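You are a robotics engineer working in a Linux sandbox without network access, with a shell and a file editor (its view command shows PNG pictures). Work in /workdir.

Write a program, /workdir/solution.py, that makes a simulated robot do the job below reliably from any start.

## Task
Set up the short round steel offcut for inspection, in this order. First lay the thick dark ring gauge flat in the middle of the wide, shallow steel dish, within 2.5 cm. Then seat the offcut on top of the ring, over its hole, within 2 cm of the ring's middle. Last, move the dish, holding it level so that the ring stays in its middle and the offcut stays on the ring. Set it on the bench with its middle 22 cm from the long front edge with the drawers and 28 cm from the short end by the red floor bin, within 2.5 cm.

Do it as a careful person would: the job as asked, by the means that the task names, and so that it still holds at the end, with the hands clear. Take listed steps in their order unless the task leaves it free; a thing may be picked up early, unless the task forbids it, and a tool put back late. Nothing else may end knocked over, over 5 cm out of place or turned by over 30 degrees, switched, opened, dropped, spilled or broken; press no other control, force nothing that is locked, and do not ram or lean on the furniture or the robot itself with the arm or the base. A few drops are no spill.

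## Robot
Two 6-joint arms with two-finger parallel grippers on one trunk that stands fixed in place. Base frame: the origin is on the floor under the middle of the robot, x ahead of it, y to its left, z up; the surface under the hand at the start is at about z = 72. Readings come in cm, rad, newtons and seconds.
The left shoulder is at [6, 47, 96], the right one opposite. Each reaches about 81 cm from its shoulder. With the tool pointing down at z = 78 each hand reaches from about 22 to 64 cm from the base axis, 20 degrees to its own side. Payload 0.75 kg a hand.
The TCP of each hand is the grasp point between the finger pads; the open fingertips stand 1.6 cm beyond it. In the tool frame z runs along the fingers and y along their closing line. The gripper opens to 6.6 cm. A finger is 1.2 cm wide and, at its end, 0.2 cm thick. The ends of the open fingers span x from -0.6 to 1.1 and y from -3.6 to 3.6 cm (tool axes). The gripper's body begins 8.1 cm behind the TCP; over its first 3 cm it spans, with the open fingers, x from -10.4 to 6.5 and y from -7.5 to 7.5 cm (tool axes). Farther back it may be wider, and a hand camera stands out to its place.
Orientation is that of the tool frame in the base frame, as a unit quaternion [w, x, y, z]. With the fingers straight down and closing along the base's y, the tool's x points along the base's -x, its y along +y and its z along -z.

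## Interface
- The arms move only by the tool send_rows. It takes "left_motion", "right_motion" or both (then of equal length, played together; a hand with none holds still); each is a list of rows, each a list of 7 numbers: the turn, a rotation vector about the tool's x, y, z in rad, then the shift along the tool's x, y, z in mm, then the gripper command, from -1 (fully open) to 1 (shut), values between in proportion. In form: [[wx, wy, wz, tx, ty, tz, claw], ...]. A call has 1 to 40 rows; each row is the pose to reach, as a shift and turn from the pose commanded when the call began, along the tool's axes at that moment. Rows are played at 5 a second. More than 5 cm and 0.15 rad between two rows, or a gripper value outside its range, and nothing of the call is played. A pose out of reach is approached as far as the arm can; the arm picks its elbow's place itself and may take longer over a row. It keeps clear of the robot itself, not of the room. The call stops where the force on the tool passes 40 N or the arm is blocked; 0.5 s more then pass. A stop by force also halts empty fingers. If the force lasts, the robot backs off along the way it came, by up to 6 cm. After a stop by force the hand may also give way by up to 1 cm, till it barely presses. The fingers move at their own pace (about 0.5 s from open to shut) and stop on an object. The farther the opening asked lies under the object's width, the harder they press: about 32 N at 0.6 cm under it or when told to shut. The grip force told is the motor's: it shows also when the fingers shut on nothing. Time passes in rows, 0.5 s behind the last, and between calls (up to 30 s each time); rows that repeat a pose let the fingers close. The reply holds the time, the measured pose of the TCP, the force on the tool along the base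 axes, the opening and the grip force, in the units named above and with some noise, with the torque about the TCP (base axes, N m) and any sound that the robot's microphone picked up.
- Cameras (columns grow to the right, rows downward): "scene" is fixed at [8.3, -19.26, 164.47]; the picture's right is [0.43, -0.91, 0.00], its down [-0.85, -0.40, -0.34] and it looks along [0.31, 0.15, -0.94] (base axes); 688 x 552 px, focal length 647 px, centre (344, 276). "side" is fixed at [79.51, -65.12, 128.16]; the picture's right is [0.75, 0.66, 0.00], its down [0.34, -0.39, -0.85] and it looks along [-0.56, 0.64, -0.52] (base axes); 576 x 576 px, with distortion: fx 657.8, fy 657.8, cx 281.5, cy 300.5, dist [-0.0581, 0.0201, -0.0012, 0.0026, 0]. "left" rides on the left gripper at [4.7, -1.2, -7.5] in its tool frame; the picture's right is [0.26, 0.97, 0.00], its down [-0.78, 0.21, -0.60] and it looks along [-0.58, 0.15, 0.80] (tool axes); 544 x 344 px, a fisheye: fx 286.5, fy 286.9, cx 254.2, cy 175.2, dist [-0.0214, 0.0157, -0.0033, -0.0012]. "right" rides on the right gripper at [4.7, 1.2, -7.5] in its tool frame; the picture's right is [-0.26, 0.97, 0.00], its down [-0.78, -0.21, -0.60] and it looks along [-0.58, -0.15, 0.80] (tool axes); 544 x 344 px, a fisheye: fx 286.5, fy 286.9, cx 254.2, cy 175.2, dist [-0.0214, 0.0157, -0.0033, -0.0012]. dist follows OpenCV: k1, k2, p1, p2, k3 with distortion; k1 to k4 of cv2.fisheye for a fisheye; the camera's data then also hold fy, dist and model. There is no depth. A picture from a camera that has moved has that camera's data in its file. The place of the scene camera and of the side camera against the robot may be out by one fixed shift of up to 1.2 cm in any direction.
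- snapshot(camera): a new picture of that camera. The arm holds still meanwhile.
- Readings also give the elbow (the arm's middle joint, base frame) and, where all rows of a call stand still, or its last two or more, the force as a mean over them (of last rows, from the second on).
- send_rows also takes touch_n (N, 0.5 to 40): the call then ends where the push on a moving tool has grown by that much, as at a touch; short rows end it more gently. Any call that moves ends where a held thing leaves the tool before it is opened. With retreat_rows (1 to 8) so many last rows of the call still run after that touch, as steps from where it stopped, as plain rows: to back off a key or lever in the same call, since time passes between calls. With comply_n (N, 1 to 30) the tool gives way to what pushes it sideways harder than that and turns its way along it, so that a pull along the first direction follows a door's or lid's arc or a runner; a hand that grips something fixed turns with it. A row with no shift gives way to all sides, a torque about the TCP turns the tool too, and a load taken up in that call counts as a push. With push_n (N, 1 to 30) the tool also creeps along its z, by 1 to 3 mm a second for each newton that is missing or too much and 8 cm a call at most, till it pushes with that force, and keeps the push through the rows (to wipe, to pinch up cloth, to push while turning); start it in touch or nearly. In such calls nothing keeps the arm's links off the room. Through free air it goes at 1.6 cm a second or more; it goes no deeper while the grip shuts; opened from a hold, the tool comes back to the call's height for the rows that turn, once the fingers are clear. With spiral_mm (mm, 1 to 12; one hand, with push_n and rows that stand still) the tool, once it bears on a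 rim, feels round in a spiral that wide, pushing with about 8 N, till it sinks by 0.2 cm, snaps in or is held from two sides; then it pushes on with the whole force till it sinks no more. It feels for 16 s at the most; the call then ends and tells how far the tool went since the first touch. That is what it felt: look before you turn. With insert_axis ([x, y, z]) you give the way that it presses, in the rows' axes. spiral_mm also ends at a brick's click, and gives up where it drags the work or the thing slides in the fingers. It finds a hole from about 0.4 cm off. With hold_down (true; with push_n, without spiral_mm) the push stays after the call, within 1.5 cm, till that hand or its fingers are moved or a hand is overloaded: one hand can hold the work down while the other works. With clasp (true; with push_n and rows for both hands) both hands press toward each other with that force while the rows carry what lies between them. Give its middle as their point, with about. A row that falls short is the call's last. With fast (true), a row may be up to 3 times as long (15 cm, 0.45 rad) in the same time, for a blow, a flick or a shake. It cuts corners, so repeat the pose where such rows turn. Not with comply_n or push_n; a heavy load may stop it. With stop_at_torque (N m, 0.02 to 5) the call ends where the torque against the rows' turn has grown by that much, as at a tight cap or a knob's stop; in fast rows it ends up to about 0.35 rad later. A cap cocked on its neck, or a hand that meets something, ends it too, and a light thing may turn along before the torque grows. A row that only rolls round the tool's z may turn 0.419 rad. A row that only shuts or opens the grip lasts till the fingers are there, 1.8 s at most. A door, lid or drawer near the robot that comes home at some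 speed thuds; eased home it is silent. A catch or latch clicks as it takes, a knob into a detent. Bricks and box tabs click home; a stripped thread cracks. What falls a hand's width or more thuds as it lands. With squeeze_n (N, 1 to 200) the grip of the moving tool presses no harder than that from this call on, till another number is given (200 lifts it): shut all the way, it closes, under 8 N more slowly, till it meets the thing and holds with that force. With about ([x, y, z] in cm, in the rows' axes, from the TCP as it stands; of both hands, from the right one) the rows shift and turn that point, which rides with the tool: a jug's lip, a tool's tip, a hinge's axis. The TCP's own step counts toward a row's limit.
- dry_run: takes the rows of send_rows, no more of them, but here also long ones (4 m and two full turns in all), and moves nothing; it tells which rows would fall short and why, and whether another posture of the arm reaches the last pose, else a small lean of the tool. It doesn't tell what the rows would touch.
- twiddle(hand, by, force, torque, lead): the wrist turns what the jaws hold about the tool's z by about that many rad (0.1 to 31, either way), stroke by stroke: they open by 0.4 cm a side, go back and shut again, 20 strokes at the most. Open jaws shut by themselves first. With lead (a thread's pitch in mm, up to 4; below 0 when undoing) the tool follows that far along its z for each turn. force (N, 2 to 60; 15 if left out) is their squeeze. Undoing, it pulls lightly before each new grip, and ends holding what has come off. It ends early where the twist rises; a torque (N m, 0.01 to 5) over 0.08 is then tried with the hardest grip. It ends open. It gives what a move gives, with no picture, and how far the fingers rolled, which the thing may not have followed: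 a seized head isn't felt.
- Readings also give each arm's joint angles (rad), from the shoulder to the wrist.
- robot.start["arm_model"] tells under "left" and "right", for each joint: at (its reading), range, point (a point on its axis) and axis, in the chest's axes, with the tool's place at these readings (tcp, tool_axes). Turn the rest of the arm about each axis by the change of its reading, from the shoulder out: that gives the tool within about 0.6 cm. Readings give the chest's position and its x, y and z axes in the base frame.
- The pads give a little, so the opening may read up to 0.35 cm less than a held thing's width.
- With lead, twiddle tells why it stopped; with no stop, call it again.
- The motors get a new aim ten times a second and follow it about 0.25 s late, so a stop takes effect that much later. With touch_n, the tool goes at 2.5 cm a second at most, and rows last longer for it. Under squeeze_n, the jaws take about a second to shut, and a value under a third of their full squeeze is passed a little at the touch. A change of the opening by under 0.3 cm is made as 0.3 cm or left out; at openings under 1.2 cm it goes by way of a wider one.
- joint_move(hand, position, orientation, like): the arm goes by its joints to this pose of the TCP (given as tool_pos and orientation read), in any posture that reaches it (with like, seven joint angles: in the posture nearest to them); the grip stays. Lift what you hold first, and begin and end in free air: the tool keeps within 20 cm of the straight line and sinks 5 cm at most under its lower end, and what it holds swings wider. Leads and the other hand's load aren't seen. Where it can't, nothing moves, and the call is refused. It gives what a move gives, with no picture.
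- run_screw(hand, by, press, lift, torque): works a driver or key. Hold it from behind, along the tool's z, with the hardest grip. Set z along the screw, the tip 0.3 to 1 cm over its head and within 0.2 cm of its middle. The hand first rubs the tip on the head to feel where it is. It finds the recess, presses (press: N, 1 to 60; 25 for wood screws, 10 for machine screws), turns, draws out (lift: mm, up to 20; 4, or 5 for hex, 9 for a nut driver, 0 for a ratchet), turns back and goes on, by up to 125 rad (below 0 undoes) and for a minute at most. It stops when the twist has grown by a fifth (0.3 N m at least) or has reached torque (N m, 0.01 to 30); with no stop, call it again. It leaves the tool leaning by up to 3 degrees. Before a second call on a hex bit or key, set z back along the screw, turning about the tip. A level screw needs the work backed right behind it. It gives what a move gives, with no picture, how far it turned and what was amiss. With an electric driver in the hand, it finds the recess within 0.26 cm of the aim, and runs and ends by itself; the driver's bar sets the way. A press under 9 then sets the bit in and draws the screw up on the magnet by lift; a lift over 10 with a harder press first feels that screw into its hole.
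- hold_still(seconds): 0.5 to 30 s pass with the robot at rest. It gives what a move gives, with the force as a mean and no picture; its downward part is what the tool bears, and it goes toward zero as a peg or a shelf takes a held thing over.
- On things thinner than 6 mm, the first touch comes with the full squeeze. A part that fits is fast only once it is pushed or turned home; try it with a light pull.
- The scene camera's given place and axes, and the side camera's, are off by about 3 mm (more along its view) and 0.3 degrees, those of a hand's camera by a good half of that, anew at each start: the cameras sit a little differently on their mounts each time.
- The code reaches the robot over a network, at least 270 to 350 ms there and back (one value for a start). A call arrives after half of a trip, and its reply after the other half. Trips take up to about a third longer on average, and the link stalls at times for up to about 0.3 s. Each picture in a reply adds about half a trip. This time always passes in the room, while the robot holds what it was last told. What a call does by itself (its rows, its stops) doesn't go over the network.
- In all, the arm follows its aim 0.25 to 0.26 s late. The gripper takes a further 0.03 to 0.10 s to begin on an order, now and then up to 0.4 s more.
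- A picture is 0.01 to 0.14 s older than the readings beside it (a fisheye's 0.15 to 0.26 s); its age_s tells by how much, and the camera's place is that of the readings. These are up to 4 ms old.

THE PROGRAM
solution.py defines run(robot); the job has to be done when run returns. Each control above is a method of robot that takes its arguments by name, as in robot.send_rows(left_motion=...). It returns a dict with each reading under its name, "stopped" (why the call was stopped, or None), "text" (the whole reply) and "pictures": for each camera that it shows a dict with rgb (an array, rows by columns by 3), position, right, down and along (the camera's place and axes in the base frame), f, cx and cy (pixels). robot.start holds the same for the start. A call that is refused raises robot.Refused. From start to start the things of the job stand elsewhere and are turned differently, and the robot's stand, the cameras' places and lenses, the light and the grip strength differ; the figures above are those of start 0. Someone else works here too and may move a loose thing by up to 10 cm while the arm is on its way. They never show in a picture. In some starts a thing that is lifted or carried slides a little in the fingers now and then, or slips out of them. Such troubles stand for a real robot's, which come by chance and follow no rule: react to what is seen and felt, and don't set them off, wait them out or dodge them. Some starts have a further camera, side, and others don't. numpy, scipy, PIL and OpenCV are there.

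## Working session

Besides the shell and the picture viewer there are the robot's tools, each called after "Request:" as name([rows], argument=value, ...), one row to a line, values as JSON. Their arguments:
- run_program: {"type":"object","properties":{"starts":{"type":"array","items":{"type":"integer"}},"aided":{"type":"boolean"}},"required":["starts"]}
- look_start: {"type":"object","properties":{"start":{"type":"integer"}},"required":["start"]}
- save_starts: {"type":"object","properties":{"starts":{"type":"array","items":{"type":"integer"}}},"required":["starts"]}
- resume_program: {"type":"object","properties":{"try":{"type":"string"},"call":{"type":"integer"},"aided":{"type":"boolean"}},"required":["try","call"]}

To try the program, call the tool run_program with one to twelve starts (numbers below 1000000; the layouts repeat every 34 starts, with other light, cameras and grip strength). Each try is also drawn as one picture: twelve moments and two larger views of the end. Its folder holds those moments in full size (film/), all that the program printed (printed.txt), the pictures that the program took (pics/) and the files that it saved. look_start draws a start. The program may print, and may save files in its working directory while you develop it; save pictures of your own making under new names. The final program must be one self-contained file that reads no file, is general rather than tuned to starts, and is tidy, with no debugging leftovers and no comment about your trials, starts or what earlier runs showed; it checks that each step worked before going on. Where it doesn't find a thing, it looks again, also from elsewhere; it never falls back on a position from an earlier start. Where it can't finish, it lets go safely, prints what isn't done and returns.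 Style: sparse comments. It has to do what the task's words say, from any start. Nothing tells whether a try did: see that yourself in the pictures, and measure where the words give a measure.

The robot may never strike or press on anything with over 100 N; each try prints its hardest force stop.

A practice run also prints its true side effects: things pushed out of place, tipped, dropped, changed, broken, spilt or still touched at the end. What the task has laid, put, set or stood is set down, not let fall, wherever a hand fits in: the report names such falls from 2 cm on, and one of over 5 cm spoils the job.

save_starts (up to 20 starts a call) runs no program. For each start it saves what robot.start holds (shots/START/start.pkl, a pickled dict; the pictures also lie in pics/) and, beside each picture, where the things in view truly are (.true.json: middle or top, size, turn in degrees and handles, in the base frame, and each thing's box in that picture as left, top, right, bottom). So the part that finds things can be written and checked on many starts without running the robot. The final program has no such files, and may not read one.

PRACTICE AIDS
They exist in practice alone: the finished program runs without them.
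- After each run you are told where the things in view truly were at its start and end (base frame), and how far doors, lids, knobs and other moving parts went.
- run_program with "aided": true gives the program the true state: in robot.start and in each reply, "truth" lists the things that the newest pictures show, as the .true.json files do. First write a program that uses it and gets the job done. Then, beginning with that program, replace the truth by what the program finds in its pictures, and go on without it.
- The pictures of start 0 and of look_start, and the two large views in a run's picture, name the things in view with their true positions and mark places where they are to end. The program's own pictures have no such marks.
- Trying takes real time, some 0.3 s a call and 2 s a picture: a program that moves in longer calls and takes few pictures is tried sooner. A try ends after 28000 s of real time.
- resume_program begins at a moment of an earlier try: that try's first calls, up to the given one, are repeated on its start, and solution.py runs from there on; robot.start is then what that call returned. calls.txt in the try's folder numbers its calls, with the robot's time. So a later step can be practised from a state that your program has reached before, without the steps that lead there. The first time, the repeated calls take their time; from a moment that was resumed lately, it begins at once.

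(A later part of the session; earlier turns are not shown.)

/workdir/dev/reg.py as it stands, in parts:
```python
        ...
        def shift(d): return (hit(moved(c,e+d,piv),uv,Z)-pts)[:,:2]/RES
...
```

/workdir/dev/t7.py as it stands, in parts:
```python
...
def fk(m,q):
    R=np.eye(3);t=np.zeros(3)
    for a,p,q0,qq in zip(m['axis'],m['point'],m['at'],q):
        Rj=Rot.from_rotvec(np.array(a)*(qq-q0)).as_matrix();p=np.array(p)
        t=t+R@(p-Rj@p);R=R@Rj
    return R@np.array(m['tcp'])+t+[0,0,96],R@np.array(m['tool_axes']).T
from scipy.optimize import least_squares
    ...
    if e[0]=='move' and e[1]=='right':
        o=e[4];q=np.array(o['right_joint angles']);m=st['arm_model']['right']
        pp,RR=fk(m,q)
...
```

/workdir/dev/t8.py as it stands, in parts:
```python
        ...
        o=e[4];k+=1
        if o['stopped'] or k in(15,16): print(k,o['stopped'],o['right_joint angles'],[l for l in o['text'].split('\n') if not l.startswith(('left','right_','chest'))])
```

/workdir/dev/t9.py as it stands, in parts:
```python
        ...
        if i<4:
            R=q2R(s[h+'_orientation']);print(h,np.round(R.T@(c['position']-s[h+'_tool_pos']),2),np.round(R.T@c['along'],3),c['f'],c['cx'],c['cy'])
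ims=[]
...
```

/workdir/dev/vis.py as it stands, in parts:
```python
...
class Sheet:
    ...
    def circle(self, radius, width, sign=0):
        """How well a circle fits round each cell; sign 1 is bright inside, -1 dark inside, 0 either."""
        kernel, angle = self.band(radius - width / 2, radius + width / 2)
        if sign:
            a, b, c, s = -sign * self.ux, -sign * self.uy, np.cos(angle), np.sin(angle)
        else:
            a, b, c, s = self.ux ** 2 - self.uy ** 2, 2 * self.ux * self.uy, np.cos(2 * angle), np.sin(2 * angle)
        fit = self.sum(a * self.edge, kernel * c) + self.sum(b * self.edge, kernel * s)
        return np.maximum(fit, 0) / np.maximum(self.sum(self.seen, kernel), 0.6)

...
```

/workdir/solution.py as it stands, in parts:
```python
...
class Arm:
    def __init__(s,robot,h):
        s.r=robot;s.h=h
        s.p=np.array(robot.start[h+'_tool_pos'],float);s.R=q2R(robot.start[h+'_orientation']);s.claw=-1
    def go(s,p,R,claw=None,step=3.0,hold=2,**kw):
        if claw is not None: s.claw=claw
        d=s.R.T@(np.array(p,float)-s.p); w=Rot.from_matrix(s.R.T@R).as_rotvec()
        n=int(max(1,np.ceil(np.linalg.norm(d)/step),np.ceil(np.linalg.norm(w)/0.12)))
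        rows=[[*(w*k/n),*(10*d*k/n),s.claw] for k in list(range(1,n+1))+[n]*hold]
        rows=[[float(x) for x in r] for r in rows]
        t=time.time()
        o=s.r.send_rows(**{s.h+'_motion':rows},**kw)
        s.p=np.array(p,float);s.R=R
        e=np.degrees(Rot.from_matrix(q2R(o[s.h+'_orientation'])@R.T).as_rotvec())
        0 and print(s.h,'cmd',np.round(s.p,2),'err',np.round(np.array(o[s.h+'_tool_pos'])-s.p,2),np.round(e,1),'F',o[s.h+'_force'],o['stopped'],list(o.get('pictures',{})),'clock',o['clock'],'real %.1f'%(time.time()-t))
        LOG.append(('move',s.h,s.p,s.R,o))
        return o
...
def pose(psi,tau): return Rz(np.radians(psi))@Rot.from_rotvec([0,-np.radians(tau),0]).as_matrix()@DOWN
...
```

View /workdir/dev/m1.png

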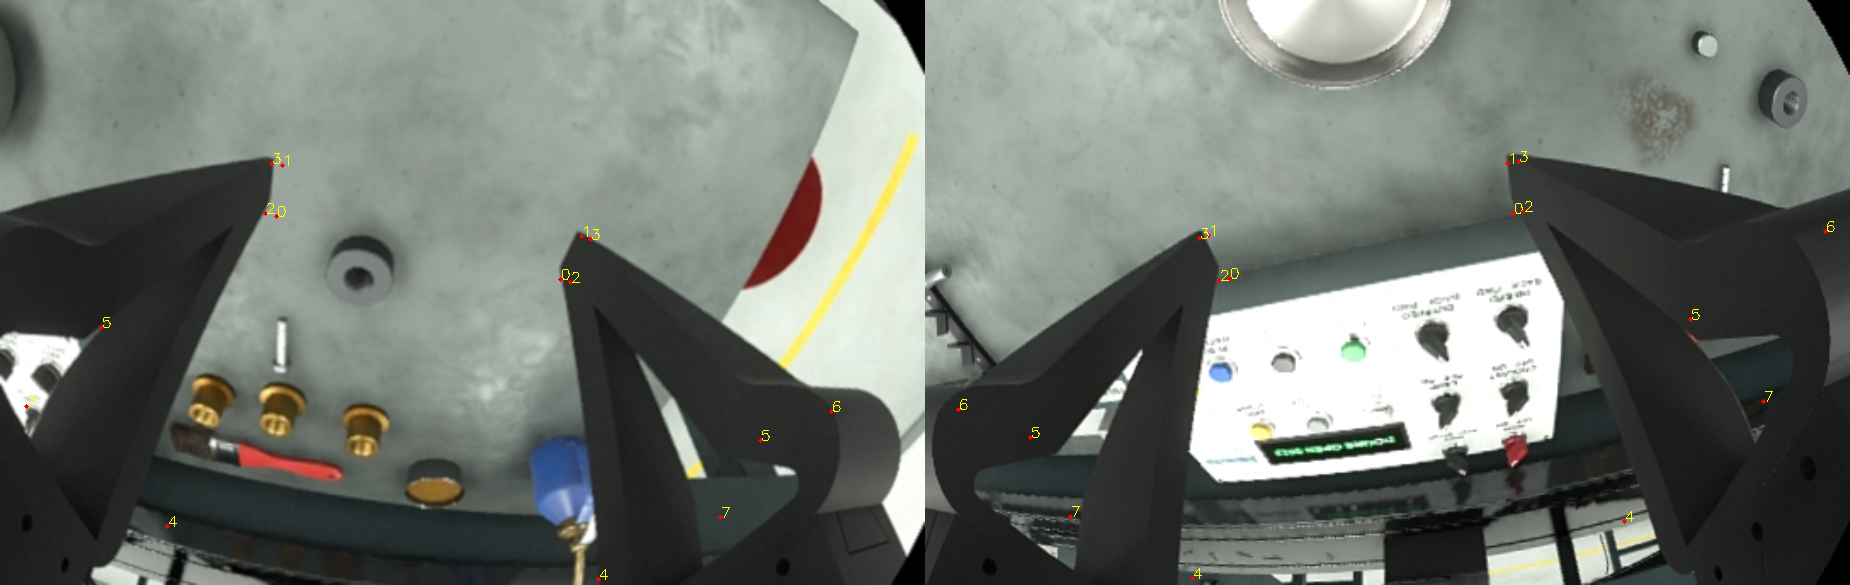

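```bash
cd /workdir/dev; cat > main.py <<'E'
"""Stacks the ring gauge and the offcut in the steel dish, then carries the dish to its place.

Lengths are in cm and angles in rad. The scene camera's picture of the bench top serves as a map;
each hand picture is matched to it, which tells where that hand truly is.
"""
import copy
from dataclasses import dataclass
from typing import Callable

import cv2
import numpy as np
from scipy.optimize import least_squares
from scipy.spatial.transform import Rotation

FROM_FRONT, FROM_END = 22.0, 28.0
BENCH_Z = 72.0
BENCH_LOW, BENCH_HIGH = np.array([14.0, -75.0]), np.array([68.0, 40.0])
DISH_R, DISH_H, FLOOR_R, FLOOR_H = 7.3, 4.1, 6.5, 0.2
RING_R, RING_H, HOLE_R = 2.53, 2.4, 1.1
CUT_R, CUT_H = 1.0, 1.4

FULL_OPENING, WRIST_BACK, WRIST_REACH = 6.6, 20.0, 58.0
PLATFORM_X, PLATFORM_TOP = 18.0, 83.5
TRAVEL_Z = 87.0
DEAD_BAND = np.radians([0.4, 1.9, 0.0, 0.95, 0.6, 0.65, 0.4])
FINGER = np.array([(s * x, y, z) for s in (1, -1) for x, y, z in
                   ((0.6, 0, 1.6), (0.6, 0.3, 1.6), (1.3, 0, -2), (1.9, 0, -5), (2.0, 3, -3.5), (2.2, 4.3, -6.5))])
BODY = np.array([(x, s * y, z) for s in (1, -1) for z in (-7.5, -11) for x, y in ((6.5, 2.5), (2, 7.5), (-2, 7.5), (-10.4, 2.5))])
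DOWN = np.diag([-1.0, 1.0, -1.0])
UP = np.array([0.0, 0.0, 1.0])


class Setback(Exception):
    """A step did not work; the bench has to be looked at anew."""


def turn(vector):
    return Rotation.from_rotvec(vector).as_matrix()


def turn_of(matrix):
    return Rotation.from_matrix(matrix).as_rotvec()


def orientation(angles):
    """Tool axes for a heading, a forward lean and a leftward lean of the fingers."""
    return Rotation.from_euler("ZYX", np.multiply(angles, (1, -1, 1))).as_matrix() @ DOWN


def apart(a, b):
    return float(np.hypot(a[0] - b[0], a[1] - b[1]))


def blur(image, sigma):
    return cv2.GaussianBlur(image, (0, 0), sigma)


def sample(image, pixels):
    pixels = pixels.astype(np.float32)
    return cv2.remap(image, pixels[..., 0], pixels[..., 1], cv2.INTER_LINEAR, borderMode=cv2.BORDER_REPLICATE)


# Pictures

class View:
    """A picture with its camera."""

    def __init__(self, picture):
        self.lens = picture
        self.place = np.array(picture["position"], float)
        self.axes = np.array([picture[k] for k in ("right", "down", "along")], float)
        self.fisheye = picture.get("model") == "fisheye"
        self.rgb = picture["rgb"].astype(np.float32)
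        self.grey = np.log(blur(self.rgb.mean(2), 0.6) + 8)
        self.free = np.pad(np.ones(np.array(self.grey.shape) - 4, np.float32), 2)
        slope = np.hypot(*np.gradient(blur(self.grey, 1.0)))
        busy = (slope > 0.035) | (blur(self.rgb, 1.0).max(2) > 245)
        if self.fisheye:
            busy |= self.grey < np.log(50)
        self.plain = 1 - cv2.dilate(busy.astype(np.float32), np.ones((5, 5)))

    def moved(self, error, pivot):
        other = copy.copy(self)
        other.place = pivot + error[3:] + turn(error[:3]) @ (self.place - pivot)
        other.axes = self.axes @ turn(error[:3]).T
        return other

    def without(self, points):
        """The same view with the convex body around these points masked out."""
        other = copy.copy(self)
        mask = np.zeros_like(self.free)
        cv2.fillConvexPoly(mask, cv2.convexHull(self.project(points).astype(np.int32)), 1)
        other.free = self.free * (1 - cv2.dilate(mask, np.ones((9, 9))))
        return other

    def bend(self, angle):
        k, t = self.lens["dist"], angle * angle
        return 1 + t * (k[0] + t * (k[1] + t * (k[2] + t * k[3])))

    def project(self, points):
        x, y, z = np.moveaxis((points - self.place) @ self.axes.T, -1, 0)
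        if self.fisheye:
            r = np.hypot(x, y) + 1e-9
            angle = np.minimum(np.arctan2(r, z), 1.5)
            scale = angle * self.bend(angle) / r
        else:
            scale = 1 / np.maximum(z, 1e-3)
        c = self.lens
        return np.stack([c["cx"] + c["f"] * x * scale, c["cy"] + c.get("fy", c["f"]) * y * scale], -1)

    def flat(self, image, origin, shape, step, z):
        """The image laid out on the level plane z, rows along x, and where that plane is seen."""
        x, y = np.indices(shape) * step + np.reshape(origin, (2, 1, 1))
        points = np.stack([x, y, np.full_like(x, z)], -1)
        pixels = self.project(points)
        steep = self.place[2] - z > 0.4 * np.linalg.norm(points - self.place, axis=-1)
        return sample(image, pixels), steep & (sample(self.free, pixels) > 0.99)


class BenchMap:
    """The fine specks of the bench top, against which hand pictures are located."""

    STEP, ORIGIN, SHAPE = 0.15, np.array([0.0, -100.0]), (600, 1120)
    PATCH, WINDOW = 15, 420

    def __init__(self):
        self.specks = np.zeros(self.SHAPE, np.float32)
        self.known = np.zeros(self.SHAPE, bool)

    def texture(self, view, origin, shape):
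        layers, seen = view.flat(np.dstack([view.grey, view.plain]), origin, shape, self.STEP, BENCH_Z)
        mask = (seen & (layers[..., 1] > 0.99)).astype(np.float32)

        def smooth(image, width):
            return blur(image * mask, width / self.STEP) / (blur(mask, width / self.STEP) + 1e-4)

        fine = (smooth(layers[..., 0], 0.15) - smooth(layers[..., 0], 0.6)) * mask
        return np.clip(fine / np.sqrt(smooth(fine * fine, 2.0) + 1e-6), -3, 3), mask > 0

    def add(self, view):
        specks, seen = self.texture(view, self.ORIGIN, self.SHAPE)
        new = seen & ~self.known
        self.specks[new] = specks[new]
        self.known |= new

    def match(self, view, search):
        """Places on the bench, and for each how well its patch fits the map at every shift."""
        corner = np.rint((view.place[:2] + 12 * view.axes[2, :2] - self.ORIGIN) / self.STEP).astype(int) - self.WINDOW // 2
        specks, seen = self.texture(view, self.ORIGIN + corner * self.STEP, (self.WINDOW,) * 2)
        n, m = self.PATCH, self.PATCH + search
        places, fits = [], []
        for i in range(n, self.WINDOW - n, n):
            for j in range(n, self.WINDOW - n, n):
                u, v = corner + (i, j)
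                patch = np.s_[i - n:i + n + 1, j - n:j + n + 1]
                if not (m <= u < self.SHAPE[0] - m and m <= v < self.SHAPE[1] - m) or seen[patch].mean() < 0.6:
                    continue
                if self.known[u - n:u + n + 1, v - n:v + n + 1].mean() > 0.4:
                    around = self.specks[u - m:u + m + 1, v - m:v + m + 1]
                    fits.append(cv2.matchTemplate(around, specks[patch], cv2.TM_CCORR) / specks[patch].size)
                    places.append([*(self.ORIGIN + self.STEP * np.array([u, v])), BENCH_Z])
        return np.array(places), np.array(fits)

    def locate(self, view, pivot, guess, spread):
        """The turn about the pivot and the shift that lay the view onto the map, or None."""
        error = guess.copy()
        wide = spread[0] > 0.03
        for search, slack in ((40, 3.0), (10, 2.0), (5, 1.0), (4, 0.8))[0 if wide else 1:]:
            now = view.moved(error, pivot)
            places, fits = self.match(now, search)
            if len(places) < 15:
                return None
            rays = places - now.place
            slide = np.zeros((len(places), 2, 6))
            for k, axis in enumerate(np.eye(3)):
                for column, motion in ((k, np.cross(axis, places - pivot - error[3:])), (k + 3, axis[None])):
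                    slide[:, :, column] = (motion - rays * motion[:, 2:] / rays[:, 2:])[:, :2] / self.STEP
            shifts = np.array([peak_of(fit, np.unravel_index(fit.argmax(), fit.shape)) for fit in fits]) - search
            weight = np.clip(fits.max((1, 2)), 0.01, 1)
            start = self.consensus(slide, shifts, weight, fits, spread) if search > 10 else np.zeros(6)

            def misfit(step):
                miss = np.linalg.norm(slide @ step - shifts, axis=1) / slack
                return np.r_[np.sqrt(weight * np.arctan(miss ** 2) + 1e-9), 0.5 * (error + step - guess) / spread]

            step = least_squares(misfit, start, x_scale=spread).x
            error += step
        agree = np.linalg.norm(slide @ step - shifts, axis=1) < 1.2
        DEBUG and print('    reg', len(agree), agree.sum(), np.round(np.degrees(error[:3]), 1), np.round(error[3:], 2), 'wide' * int(wide))
        return error if agree.sum() >= max(14, 0.25 * len(agree)) else None

    @staticmethod
    def consensus(slide, shifts, weight, fits, spread):
        votes = np.array([np.maximum(blur(fit, 1.0), 0) ** 2 for fit in fits])
        count, search = len(fits), fits.shape[1] // 2
        random = np.random.default_rng(0)
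        best, most = np.zeros(6), 0
        for _ in range(800):
            three = random.choice(count, 3, replace=False, p=weight ** 4 / np.sum(weight ** 4))
            A = slide[three].reshape(6, 6) * spread
            step = np.linalg.solve(A.T @ A + 2 * np.eye(6), A.T @ shifts[three].ravel())
            cells = np.clip(np.rint(slide @ (step * spread)).astype(int) + search, 0, 2 * search)
            total = votes[np.arange(count), cells[:, 0], cells[:, 1]].sum()
            if total > most and np.abs(step).max() < 3.2:
                best, most = step * spread, total
        return best


def peak_of(score, cell):
    """The place of a peak, to a fraction of a cell."""
    low = np.maximum(np.array(cell) - 2, 0)
    weight = np.maximum(score[low[0]:cell[0] + 3, low[1]:cell[1] + 3] - score[cell] + 0.25 * abs(score[cell]), 1e-12)
    return low + (np.indices(weight.shape) * weight).sum((1, 2)) / weight.sum()


class Sheet:
    """The edges that a view shows on a level plane."""

    def __init__(self, view, low, high, z, finest=0.04):
        pixel = np.linalg.norm(np.r_[(low + high) / 2, BENCH_Z + 3] - view.place) / view.lens["f"]
        self.origin, self.step = low, float(np.clip(pixel, max(finest, (high - low).max() / 700), 0.12))
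        shape = tuple(np.ceil((high - low) / self.step).astype(int) + 1)
        layers, seen = view.flat(np.dstack([view.grey, view.rgb]), low, shape, self.step, z)
        self.grey, rgb = blur(layers[..., 0], 0.8), layers[..., 1:]
        self.tint = (rgb.max(2) - rgb.min(2)) / (rgb.max(2) + 20)
        self.seen = cv2.erode(seen.astype(np.float32), np.ones((5, 5)))
        gx, gy = np.gradient(self.grey)
        size = np.hypot(gx, gy) + 1e-9
        self.ux, self.uy = gx / size, gy / size
        self.edge = self.seen * size ** 2 / (size ** 2 + 0.015 ** 2)

    def band(self, inner, outer):
        n = int(outer / self.step) + 2
        x, y = np.mgrid[-n:n + 1, -n:n + 1] * self.step
        r = np.hypot(x, y)
        weight = np.clip(np.minimum(r - inner, outer - r) / self.step + 0.5, 0, 1)
        return weight / weight.sum(), np.arctan2(y, x)

    @staticmethod
    def sum(image, kernel):
        return cv2.filter2D(image, cv2.CV_32F, kernel.astype(np.float32), borderType=cv2.BORDER_CONSTANT)

    def mean(self, image, inner, outer):
        kernel = self.band(inner, outer)[0]
        return self.sum(image * self.seen, kernel) / np.maximum(self.sum(self.seen, kernel), 1e-3)

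    def circle(self, radius, width, sign=0, least=0.55):
        """How well a circle fits round each cell; sign 1 is bright inside, -1 dark inside, 0 either."""
        kernel, angle = self.band(radius - width / 2, radius + width / 2)
        if sign:
            a, b = -sign * self.ux, -sign * self.uy
        else:
            a, b, angle = self.ux ** 2 - self.uy ** 2, 2 * self.ux * self.uy, 2 * angle
        fit = self.sum(a * self.edge, kernel * np.cos(angle)) + self.sum(b * self.edge, kernel * np.sin(angle))
        return np.maximum(fit, 0) / np.maximum(self.sum(self.seen, kernel), least)

    def peaks(self, score, margin, count):
        m = int(margin / self.step)
        cells = np.argwhere(((score == cv2.dilate(score, np.ones((9, 9)))) & (score > 0.1))[m:-m, m:-m]) + m
        cells = sorted(map(tuple, cells), key=lambda cell: -score[cell])[:count]
        return [(self.origin + self.step * peak_of(score, cell), float(score[cell])) for cell in cells]


def trace(view, middle, z, radius, sign):
    """Fits a circle to the edge near it; gives its middle and the share of it that fits."""
    angles = np.linspace(0, 2 * np.pi, 48, endpoint=False)
    out = np.stack([np.cos(angles), np.sin(angles)], -1)
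    pixel = np.linalg.norm(np.r_[middle, z] - view.place) / view.lens["f"]
    radii = radius + np.linspace(-1, 1, 21) * max(0.2, 2 * pixel)

    def along(image, r):
        xy = middle + out[:, None] * r[:, None]
        return sample(image, view.project(np.dstack([xy, np.full(xy.shape[:2], z)])))

    step = along(view.grey, radii - pixel) - along(view.grey, radii + pixel)
    step = step * sign if sign else np.abs(step)
    best, seen = step.argmax(1), along(view.free, radii).min(1) > 0.99
    good = seen & (step.max(1) > 0.045) & (best > 0) & (best < 20)
    basis, offset, weight = np.c_[out, np.ones(48)], radii[best] - radius, 1.0 * good
    for scale in (3, 2, 1, 0.7, 0.7):
        fit = np.linalg.solve(basis.T * weight @ basis + np.diag([0.5, 0.5, 1]), basis.T * weight @ offset)
        weight = good / (1 + ((offset - basis @ fit) / (scale * max(pixel, 0.06))) ** 4)
    DEBUG > 1 and print('     trace', np.round(middle, 2), np.round(fit, 2), round(weight.sum() / max(seen.sum(), 26), 2))
    return middle + fit[:2], weight.sum() / max(seen.sum(), 26)


def dish_candidates(view, low, high, foot):
    pad = DISH_R + 1.5
    top, floor = (Sheet(view, low - pad, high + pad, foot + z, 0.08) for z in (DISH_H, FLOOR_H))
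    least = 0.3 if view.fisheye else 0.5
    fit = np.sqrt(top.circle(DISH_R, 0.45, least=least) * floor.circle(FLOOR_R, 0.35, least=least))
    alone = np.clip(1.15 - top.circle(DISH_R + 0.8, 0.5, least=least), 0, 1)
    shine = top.mean(top.grey, 3.5, 6) - top.mean(top.grey, 7.8, 9)
    return top.peaks(1.3 * fit * alone * np.clip(1.2 + 2 * shine, 0, 1), pad, 1)


def ring_candidates(view, low, high, foot):
    pad, z = RING_R + 0.5, foot + RING_H
    sheet = Sheet(view, low - pad, high + pad, z)
    fit = np.sqrt(sheet.circle(RING_R, 0.2) * sheet.circle(HOLE_R, 0.25, -1))
    plain = np.clip(1.3 - sheet.mean(sheet.edge, 1.6, 2.1), 0, 1)
    grey = np.clip(2.5 - 5 * sheet.mean(sheet.tint, 1.4, 2.3), 0, 1)
    found = [(*trace(view, xy, z, RING_R, 0), score) for xy, score in sheet.peaks(fit * plain * grey, pad, 3)]
    return [(xy, np.sqrt(share * score)) for xy, share, score in found]


def covered_ring_candidates(view, low, high, foot):
    pad, z = RING_R + 1.5, foot + RING_H
    sheet = Sheet(view, low - pad, high + pad, z)
    dark = np.clip(0.7 + 2 * (sheet.mean(sheet.grey, 3.2, 4) - sheet.mean(sheet.grey, 1.7, 2.4)), 0, 1)
    found = [(*trace(view, xy, z, RING_R, 0), score) for xy, score in sheet.peaks(sheet.circle(RING_R, 0.2) * dark, pad, 3)]
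    return [(xy, np.sqrt(share * score)) for xy, share, score in found]


def offcut_candidates(view, low, high, foot):
    pad, z = 3.0, foot + CUT_H
    sheet = Sheet(view, low - pad, high + pad, z)
    plain = np.clip(1.35 - sheet.mean(sheet.edge, 1.9, 3.0), 0, 1)
    grey = np.clip(2.5 - 5 * sheet.mean(sheet.tint, -1, 0.8), 0, 1)
    found = [(*trace(view, xy, z, CUT_R, 1), score) for xy, score in sheet.peaks(sheet.circle(CUT_R, 0.2, 1) * plain * grey, pad, 8)]
    return [(xy, share * score) for xy, share, score in found]


def find_edge(view, low, high, axis, inward):
    """The innermost long straight edge across this axis: a point on it and its inward normal."""
    sheet = Sheet(view, np.array(low), np.array(high), BENCH_Z, 0.12)
    across = sheet.edge * np.maximum((sheet.ux ** 2 - sheet.uy ** 2) * (1, -1)[axis], 0) ** 2
    across, seen = (np.moveaxis(image, axis, 0) for image in (across, sheet.seen))
    rows, columns = np.indices(across.shape)
    slopes = np.linspace(-0.14, 0.14, 57)
    fit = []
    for slope in slopes:
        pixels = np.dstack([columns, rows + slope * (columns - columns.mean())])
        fit.append(sample(across, pixels).sum(1) / np.maximum(sample(seen, pixels).sum(1), 12 / sheet.step))
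    fit = np.array(fit, np.float32)
    cells = np.argwhere((fit == cv2.dilate(fit, np.ones((113, 7)))) & (fit > 0.45))
    DEBUG and print('    edges', [(round(low[axis] + sheet.step * c[1], 1), round(slopes[c[0]], 3), round(float(fit[tuple(c)]), 2)) for c in cells])
    if not len(cells):
        return None
    k, row = peak_of(fit, tuple(cells[np.argmax(inward * cells[:, 1])]))
    point, normal = (np.array(low) + high) / 2, np.full(2, -np.interp(k, range(57), slopes))
    point[axis], normal[axis] = low[axis] + sheet.step * row, 1
    return point, inward * normal / np.linalg.norm(normal)


# Things

@dataclass(frozen=True, eq=False)
class Thing:
    name: str
    candidates: Callable
    radius: float
    height: float
    gap: float  # opening of the fingers on the way in
    widths: tuple  # openings that mean it is held
    tips: float  # height of the fingertips over its foot
    wall: float = 0.0  # distance of the grip from its middle
    slope: float = 0.0

    def find(self, view, foot, reach, least=0.5):
        """The middle of its foot, looked for around this one and at the same height, or None."""
        low, high = foot[:2] - reach, foot[:2] + reach
        xy, score = max(self.candidates(view, low, high, foot[2]), key=lambda c: c[1], default=(None, 0))
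        DEBUG and print('    find', self.name, np.round(foot, 1), '->', xy if xy is None else np.round(xy, 2), round(score, 2))
        return np.r_[xy, foot[2]] if score >= least else None

    def outline(self, foot):
        angles = np.linspace(0, 2 * np.pi, 16, endpoint=False)
        rim = (self.radius + 0.1) * np.stack([np.cos(angles), np.sin(angles), 0 * angles], -1)
        return foot + np.r_[rim, rim + self.height * UP]


DISH = Thing("dish", dish_candidates, 7.5, 4.2, 3.4, (-1.0, 1.2), 1.0, 6.85, np.radians(11))
RING = Thing("ring", ring_candidates, RING_R, RING_H, FULL_OPENING, (4.5, 5.6), 0.45)
COVERED_RING = Thing("ring", covered_ring_candidates, RING_R, RING_H + CUT_H, FULL_OPENING, (4.5, 5.6), 0.45)
OFFCUT = Thing("offcut", offcut_candidates, 1.1, CUT_H, 4.6, (1.6, 2.5), 0.3)


@dataclass
class Grip:
    """How a hand takes a thing: the foot's middle in tool axes, the leans and the two headings."""
    at: np.ndarray
    lean: tuple
    take: float
    put: float
    cost: float


# Arms

class Arm:
    def __init__(self, robot, side, bench):
        self.robot, self.side, self.bench = robot, side, bench
        self.model = {k: np.array(v, float) for k, v in robot.start["arm_model"][side].items()}
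        self.chest = np.array(robot.start["chest position"], float)
        self.shoulder = self.chest + self.model["point"][1]
        self.error, self.located = np.zeros(6), None
        self.slack, self.claw = np.zeros(7), -1.0
        self.read(robot.start)

    def read(self, reply):
        w, *xyz = reply[self.side + "_orientation"]
        self.read_axes = Rotation.from_quat([*xyz, w]).as_matrix()
        self.read_place = np.array(reply[self.side + "_tool_pos"], float)
        self.joints = np.array(reply[self.side + "_joint angles"], float)
        self.opening = reply[self.side + "_opening"]

    @property
    def axes(self):
        return turn(self.error[:3]) @ self.read_axes

    def point(self, at=np.zeros(3)):
        return self.read_place + self.error[3:] + at @ self.axes.T

    def bearing(self, place):
        return np.arctan2(*(place[:2] - self.shoulder[:2])[::-1])

    @property
    def angles(self):
        heading, lean, side = Rotation.from_matrix(self.axes @ DOWN).as_euler("ZYX")
        bearing = self.bearing(self.point())
        return np.array([bearing + (heading - bearing + np.pi) % (2 * np.pi) - np.pi, -lean, side])

    def forward(self, joints):
        R, t, axes, points = np.eye(3), self.chest, [], []
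        for axis, point, angle in zip(self.model["axis"], self.model["point"], joints - self.model["at"]):
            axes.append(R @ axis)
            points.append(t + R @ point)
            R = R @ turn(axis * angle)
            t = points[-1] - R @ point
        tcp = t + R @ self.model["tcp"]
        jacobian = np.c_[np.cross(axes, tcp - np.array(points)), WRIST_BACK * np.array(axes)].T
        return tcp, R @ self.model["tool_axes"].T, jacobian

    def solve(self, place, axes, joints):
        for _ in range(4):
            tcp, R, J = self.forward(joints)
            joints = joints + J.T @ np.linalg.solve(J @ J.T + 0.3 * np.eye(6), np.r_[place - tcp, WRIST_BACK * turn_of(axes @ R.T)])
        return joints

    def strain(self, place, angles, at):
        """How awkward a pose is; infinite if out of reach or too near the robot's platform."""
        R = orientation(angles)
        tcp = place - R @ at
        cost = 0.0
        for axes, origin in ((R, tcp), (turn(-self.error[:3]) @ R, tcp - self.error[3:])):
            wrist = origin - WRIST_BACK * axes[:, 2] - self.shoulder
            body = origin + BODY @ axes.T
            room = np.maximum(body[:, 0] - PLATFORM_X, body[:, 2] - PLATFORM_TOP - 3).min()
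            reach = np.linalg.norm(wrist)
            if reach > WRIST_REACH or np.hypot(*wrist[:2]) < 19 or room < 0.8:
                return np.inf
            cost += 0.05 * max(reach - 51, 0) ** 2 + 0.05 * max(25 - reach, 0) ** 2 + 0.3 * max(3 - room, 0) ** 2
        return cost / 2 + 0.3 * abs(angles[0] - self.bearing(tcp))

    def play(self, rows, **options):
        reply = self.robot.send_rows(**{self.side + "_motion": np.array(rows, float).tolist()}, **options)
        self.read(reply)
        if reply["stopped"] or "out of reach" in reply["text"]:
            self.slack[:] = 0
            raise Setback(f"the {self.side} arm stopped: {reply['stopped'] or 'out of reach'}")

    def follow(self, path):
        """Goes through poses, commanding each joint beyond its dead band the way that it moves."""
        tcp, R, _ = self.forward(self.joints)
        offset, twist = tcp - self.read_place, R @ self.read_axes.T
        first, lead = self.joints, self.slack.copy()
        aim = first + lead
        origin, frame, _ = self.forward(aim)
        joints, held, rows = first, first.copy(), []
        for place, axes in path:
            joints = self.solve(place - self.error[3:] + offset, twist @ turn(-self.error[:3]) @ axes, joints)
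            moves = np.abs(joints - held) > 0.0015
            lead[moves] = (np.sign(joints - held) * DEAD_BAND / 2)[moves]
            held[moves] = joints[moves]
            tcp, R, _ = self.forward(held + lead)
            rows.append([*turn_of(frame.T @ R), *(10 * (tcp - origin) @ frame), self.claw])
        self.play(rows + rows[-1:] * 2)
        self.slack = np.clip(held + lead - self.joints, -DEAD_BAND / 2, DEAD_BAND / 2)

    def go(self, place, angles=None, at=np.zeros(3), pace=2.6, within=0.5, tries=2):
        """Takes the tool's point 'at' straight to a place; gives what is left of the way."""
        place = np.array(place, float)
        angles = self.angles if angles is None else np.array(angles, float)
        while tries:
            start, begin = self.point(at), self.angles
            swing = np.linalg.norm(angles - begin)
            way = np.linalg.norm(place - start)
            if way < within and swing < 0.02 + 0.04 * within:
                break
            count = int(max((way + swing * np.linalg.norm(at)) / pace, swing / min(0.1, 0.06 * pace))) + 1
            path = []
            for share in np.arange(1, min(count, 24) + 1) / count:
                axes = orientation(begin + share * (angles - begin))
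                path.append((start + share * (place - start) - axes @ at, axes))
            self.follow(path)
            tries -= count <= 24
            DEBUG and print('  go', self.side, np.round(place, 1), np.round(np.degrees(angles)), 'miss', np.round(self.point(at) - place, 2), np.round(np.degrees(self.angles - angles), 1))
        return place - self.point(at)

    def fingers(self, opening):
        self.claw = 1 - 2 * opening / FULL_OPENING
        self.play([[0, 0, 0, 0, 0, 0, self.claw]] * 3)

    def rise(self, z=TRAVEL_Z):
        """Draws back along the fingers till the hand is that high."""
        if self.point()[2] < z - 1:
            along = self.axes[:, 2]
            self.go(self.point() + along * (z - self.point()[2]) / along[2], within=1.5, tries=1)

    def travel(self, place, angles, at=np.zeros(3)):
        """Goes to a pose by way of a safe height."""
        tcp = np.array(place) - orientation(angles) @ at
        if apart(tcp, self.point()) > 3 or abs(angles[0] - self.angles[0]) > 0.3:
            self.rise()
            self.go([*tcp[:2], max(tcp[2], TRAVEL_Z)], angles, within=1.5, tries=1)
        self.go(place, angles, at)

    def park(self):
        place = self.shoulder + (30, np.sign(self.shoulder[1]) * 14, 0)
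        self.travel(place, (self.bearing(place), 0, 0))

    def look(self):
        """A picture from the hand, set right by the bench map; it also corrects the hand's pose."""
        view = View(self.robot.snapshot(camera=self.side)["pictures"][self.side])
        for sign in (1, -1):
            finger = (FINGER + (0, self.opening / 2, 0)) * (1, sign, 1)
            view = view.without(self.read_place + finger @ self.read_axes.T)
        near, far = np.repeat([0.015, 0.3], 3), np.repeat([0.05, 1.0], 3)
        close = self.located is not None and np.abs(self.joints - self.located).max() < 0.5
        for spread in (near, far)[0 if close else 1:]:
            error = self.bench.locate(view, self.read_place, self.error, spread)
            if error is not None:
                self.error, self.located = error, self.joints
                break
        self.sure = error is not None
        view = view.moved(self.error, self.read_place)
        DEBUG and HOOK(self, view)
        return view


# The job

class Job:
    def __init__(self, robot):
        self.robot, self.bench = robot, BenchMap()
        self.left, self.right = (Arm(robot, side, self.bench) for side in ("left", "right"))
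        self.goal = self.scene = self.room = None

    def overview(self):
        self.left.park()
        self.right.park()
        self.scene = View(self.robot.snapshot(camera="scene")["pictures"]["scene"])
        self.bench.add(self.scene)

    def find_goal(self):
        arm, found = self.left, []
        for place, heading, lean in (((38, 4, 96), -0.3, -0.3), ((38, 16, 98), -0.5, -0.8), ((42, 20, 92), -0.3, -0.8)):
            arm.travel(place, (heading, lean, 0))
            view = arm.look()
            if not arm.sure:
                continue
            self.bench.add(view)
            front = find_edge(view, (8.0, -5.0), (34.0, 28.0), 0, 1)
            end = find_edge(view, (28.0, 22.0), (56.0, 56.0), 1, -1)
            if front and end:
                goal = np.linalg.solve([front[1], end[1]], [front[0] @ front[1] + FROM_FRONT, end[0] @ end[1] + FROM_END])
                print("goal", goal)
                found.append(goal)
        self.goal = np.r_[found[-1], BENCH_Z]

    def plan(self, arm, thing, source, target):
        best = None
        leans = [(0, side * thing.slope) for side in (1, -1)] if thing.wall else [(np.radians(k), 0) for k in range(-30, 21, 5)]
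        for lean in leans:
            low = 0.6 * abs(np.sin(lean[0]))
            at = (0, 0, 1.1) + (0, np.sign(lean[1]) * thing.wall, -thing.tips - 0.5 - low / 2) @ orientation((0, *lean))
            options = []
            for foot in (source, target):
                headings = arm.bearing(foot) + np.radians(np.arange(-105, 106, 15))
                options.append((headings, np.array([arm.strain(foot, (h, *lean), at) for h in headings])))
            (takes, take_costs), (puts, put_costs) = options
            cost = take_costs[:, None] + put_costs + (1.0 if thing.wall else 0.1) * np.abs(takes[:, None] - puts) + 12 * lean[0] ** 2
            i, j = np.unravel_index(cost.argmin(), cost.shape)
            if np.isfinite(cost[i, j]) and (best is None or cost[i, j] < best.cost):
                best = Grip(at, lean, takes[i], puts[j], cost[i, j])
        DEBUG and print('plan', arm.side, thing.name, best)
        return best

    def pick(self, arm, thing, foot, target):
        grip = self.plan(arm, thing, foot, target)
        angles = (grip.take, *grip.lean)
        clear = thing.height - thing.tips + 1.0
        arm.claw = 1 - 2 * thing.gap / FULL_OPENING
        for back in (clear + 6, clear, 0, 0, 0):
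            at = grip.at + (0, 0, back)
            if back > clear:
                arm.travel(foot, angles, at)
            else:
                arm.go(foot, angles, at, pace=1.2, within=0.15)
            seen = thing.find(arm.look(), foot, 3, 0.35)
            if seen is None:
                raise Setback(f"the {thing.name} is not where it was")
            foot = seen
            miss = (foot - arm.point(at)) @ arm.axes
            DEBUG and print('  off', np.round(miss, 2))
            if back == 0 and np.abs(miss).max() < 0.25:
                break
        arm.fingers(0)
        print("gripped", thing.name, arm.opening)
        if not thing.widths[0] < arm.opening < thing.widths[1]:
            raise Setback(f"the fingers missed the {thing.name}")
        grip.at = grip.at + miss * (1, 0, 1)
        return grip

    def put(self, arm, thing, grip, target):
        arm.go(target - 0.3 * UP, (grip.put, *grip.lean), grip.at, pace=0.4, within=0.1, tries=1)
        DEBUG and arm.look()
        arm.fingers(thing.gap)
        arm.go(target, None, grip.at + (0, 0, thing.height + 3), pace=1.2, tries=1)
        DEBUG and arm.look()

    def load(self, thing, foot, dish, level):
        arm = self.right
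        target = dish + level * UP
        grip = self.pick(arm, thing, foot, target)
        foot = arm.point(grip.at)
        angles = (grip.put, *grip.lean)
        arm.go([*foot[:2], BENCH_Z + 3], None, grip.at, pace=1.0, within=0.3)
        thing.find(arm.look(), arm.point(grip.at), 1.5, 0.3)
        away = (foot - dish)[:2] / apart(foot, dish)
        near = dish[:2] + away * min(DISH.radius + thing.radius + 4.5, apart(foot, dish))
        arm.go([*near, BENCH_Z + 3], None, grip.at, pace=1.8)
        arm.go([*near, BENCH_Z + 5], None, grip.at, pace=1.0, within=0.2)
        DISH.find(arm.look().without(thing.outline(arm.point(grip.at))), dish, 5, 0.3)
        arm.go([*dish[:2], BENCH_Z + 5], angles, grip.at, pace=1.5, within=0.2)
        view = arm.look()
        held = thing.find(view, arm.point(grip.at), 1.5, 0.3)
        view = view.without(thing.outline(arm.point(grip.at)))
        DISH.find(view, dish, 5, 0.3)
        if thing is OFFCUT:
            ring = COVERED_RING.find(view, dish + FLOOR_H * UP, 3, 0.3)
            target[:2] = ring[:2]
        arm.go(target + 0.8 * UP, angles, grip.at, pace=0.8, within=0.15)
        self.put(arm, thing, grip, target)

    def carry(self, arm, dish, target):
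        grip = self.pick(arm, DISH, dish, target)
        foot = arm.point(grip.at)
        arm.look()
        arm.go(foot + 1.5 * UP, None, grip.at, pace=0.4, within=0.3)
        DISH.find(arm.look(), arm.point(grip.at), 2, 0.3)
        arm.go(target + 1.5 * UP, (grip.put, *grip.lean), grip.at, pace=1.0, within=0.3)
        DISH.find(arm.look(), arm.point(grip.at), 2, 0.3)
        self.put(arm, DISH, grip, target)

    def work(self):
        self.overview()
        self.find_goal()
        self.overview()
        middle, reach = np.r_[(BENCH_LOW + BENCH_HIGH) / 2, BENCH_Z], (BENCH_HIGH - BENCH_LOW) / 2
        dish, ring, offcut = (thing.find(self.scene, middle, reach) for thing in (DISH, RING, OFFCUT))
        self.load(RING, ring, dish, FLOOR_H)
        self.overview()
        self.load(OFFCUT, offcut, dish, FLOOR_H + RING_H)
        self.overview()
        relay = np.array([36, -10, BENCH_Z])
        self.carry(self.right, dish, relay)
        self.overview()
        self.carry(self.left, DISH.find(self.scene, middle, reach), self.goal)
        self.overview()


def run(robot):
    Job(robot).work()


DEBUG = 0
E
cat > tail.py <<'E'


import pickle as _pk, traceback as _tb
_LOG = []
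_run = run
class _Rec:
    def __init__(s, r): s.r = r; s.start = r.start; s.Refused = r.Refused; s.n = 0; s.T = {}
    def __getattr__(s, name):
        def call(**kw):
            o = getattr(s.r, name)(**kw); s.n += 1
            _LOG.append((name, kw, o))
            if name == 'send_rows':
                ex = [l for l in o['text'].split('\n') if not l.startswith(('left_', 'right_', 'chest', 'clock')) and 'joints allow' not in l]
                if ex or o['stopped']: print('  !! call', s.n, o['stopped'], ex)
            if name == 'snapshot':
                T = {t['name'].split()[-1]: (t['centre'], t.get('tilt')) for t in o.get('truth', []) if t['name'].split()[-1] in ('gauge', 'dish', 'offcut')}
                print('  [%d %s]' % (s.n, kw['camera']), {k: v for k, v in T.items() if s.T.get(k) != v} or '')
                s.T.update(T)
            return o
        return call
def HOOK(arm, view):
    _LOG.append(('look', dict(side=arm.side, error=arm.error.copy(), place=arm.read_place, axes=arm.read_axes, opening=arm.opening, sure=arm.sure), None))
DEBUG = 1
def run(robot):
    import sys, io
    out = sys.stdout; sys.stdout = open('dbg.txt', 'w')
    _LOG.append(('start', {}, robot.start))
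    try: _run(_Rec(robot))
    except Exception: _tb.print_exc(file=sys.stdout); _tb.print_exc(limit=-1, file=out)
    sys.stdout.close(); sys.stdout = out
    _pk.dump(_LOG, open('log.pkl', 'wb'))
    for l in open('dbg.txt'):
        if not l.startswith((' ', 'plan')): print(l.rstrip()[:200])
E
cat main.py tail.py > ../solution.py
```

```text
(no output)
```

Request:
run_program(starts=[7], aided=true)

```text
start 7: the program ran to its end; ended at 24 s after 10 calls; force stops 0; side effects: none; picture: runs/006_start7/film.png
truly, at the start (base frame, cm): thread ring gauge middle [37.7, -13.9, 73.2], turned -179.0 degrees; steel parts dish middle [29.8, -31.5, 74.1], turned 163.0 degrees; steel offcut middle [30.2, -16.8, 72.7], turned -12.0 degrees; steel bench top top [49.0, -60.0, 72.0], turned -180.0 degrees; bolt middle [49.0, -9.8, 72.9], turned 180.0 degrees; green start button middle [61.6, -41.0, 79.1], slid to -0.0 (shut 0.0, open 0.4); outfeed switch middle [61.6, -34.0, 79.7], turned to 0.0 degrees (shut 0.0, open 60.0); black stop button middle [61.6, -47.5, 79.1], slid to -0.0 (shut 0.0, open 0.4); infeed switch middle [61.6, -27.0, 79.7], turned to 0.0 degrees (shut 0.0, open 60.0); blue reset button middle [61.6, -54.0, 79.1], slid to -0.0 (shut 0.0, open 0.4); red emergency stop middle [63.0, -61.3, 80.9], slid to 0.0 (shut 0.0, open 0.6); bronze drive nut middle [65.0, -2.0, 74.0], turned -160.0 degrees; white jog dies button middle [71.5, -41.0, 79.1], slid to -0.0 (shut 0.0, open 0.4); work lamp switch middle [71.5, -34.0, 79.7], turned to 60.0 degrees (shut 0.0, open 60.0); grey jog pusher button middle [71.5, -47.5, 79.1], slid to -0.0 (shut 0.0, open 0.4); bronze drive nut middle [66.0, 7.0, 74.0], turned -140.0 degrees
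truly, at the end (base frame, cm): thread ring gauge middle [37.7, -13.9, 73.2], turned -179.0 degrees; steel parts dish middle [29.8, -31.5, 74.1], turned 163.0 degrees; steel offcut middle [30.2, -16.8, 72.7], turned -12.0 degrees; steel bench top top [49.0, -60.0, 72.0], turned -180.0 degrees; bolt middle [49.0, -9.8, 72.9], turned 180.0 degrees; red emergency stop middle [63.0, -61.3, 80.9], slid to 0.0 (shut 0.0, open 0.6); blue reset button middle [61.6, -54.0, 79.1], slid to -0.0 (shut 0.0, open 0.4); black stop button middle [61.6, -47.5, 79.1], slid to -0.0 (shut 0.0, open 0.4); bronze drive nut middle [66.0, 7.0, 74.0], turned -140.0 degrees; bronze drive nut middle [65.0, -2.0, 74.0], turned -160.0 degrees; green start button middle [61.6, -41.0, 79.1], slid to -0.0 (shut 0.0, open 0.4); bronze drive nut middle [66.0, -10.0, 74.0], turned 180.0 degrees; yellow zero button middle [71.5, -54.0, 79.1], slid to -0.0 (shut 0.0, open 0.4); outfeed switch middle [61.6, -34.0, 79.7], turned to 0.0 degrees (shut 0.0, open 60.0); grey jog pusher button middle [71.5, -47.5, 79.1], slid to -0.0 (shut 0.0, open 0.4); oil can middle [71.0, 31.0, 81.3], turned -172.0 degrees
truly, parts that move: green start button slides from 0 (shut) to 4 (open) mm: -0 at the start, -0 to -0 on the way, -0 at the end; outfeed switch turns from 0 (shut) to 60 (open) degrees: 0 at the start, 0 to 0 on the way, 0 at the end; black stop button slides from 0 (shut) to 4 (open) mm: -0 at the start, -0 to -0 on the way, -0 at the end; infeed switch turns from 0 (shut) to 60 (open) degrees: 0 at the start, 0 to 0 on the way, 0 at the end; blue reset button slides from 0 (shut) to 4 (open) mm: -0 at the start, -0 to -0 on the way, -0 at the end; red emergency stop slides from 0 (shut) to 6 (open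) mm: 0 at the start, 0 to 0 on the way, 0 at the end; white jog dies button slides from 0 (shut) to 4 (open) mm: -0 at the start, -0 to -0 on the way, -0 at the end; work lamp switch turns from 0 (shut) to 60 (open) degrees: 60 at the start, 60 to 60 on the way, 60 at the end
Traceback (most recent call last):
  File "solution.py", line 461, in play
    raise Setback(f"the {self.side} arm stopped: {reply['stopped'] or 'out of reach'}")
<run_path>.Setback: the left arm stopped: out of reach
Traceback (most recent call last):
<run_path>.Setback: the left arm stopped: out of reach
```

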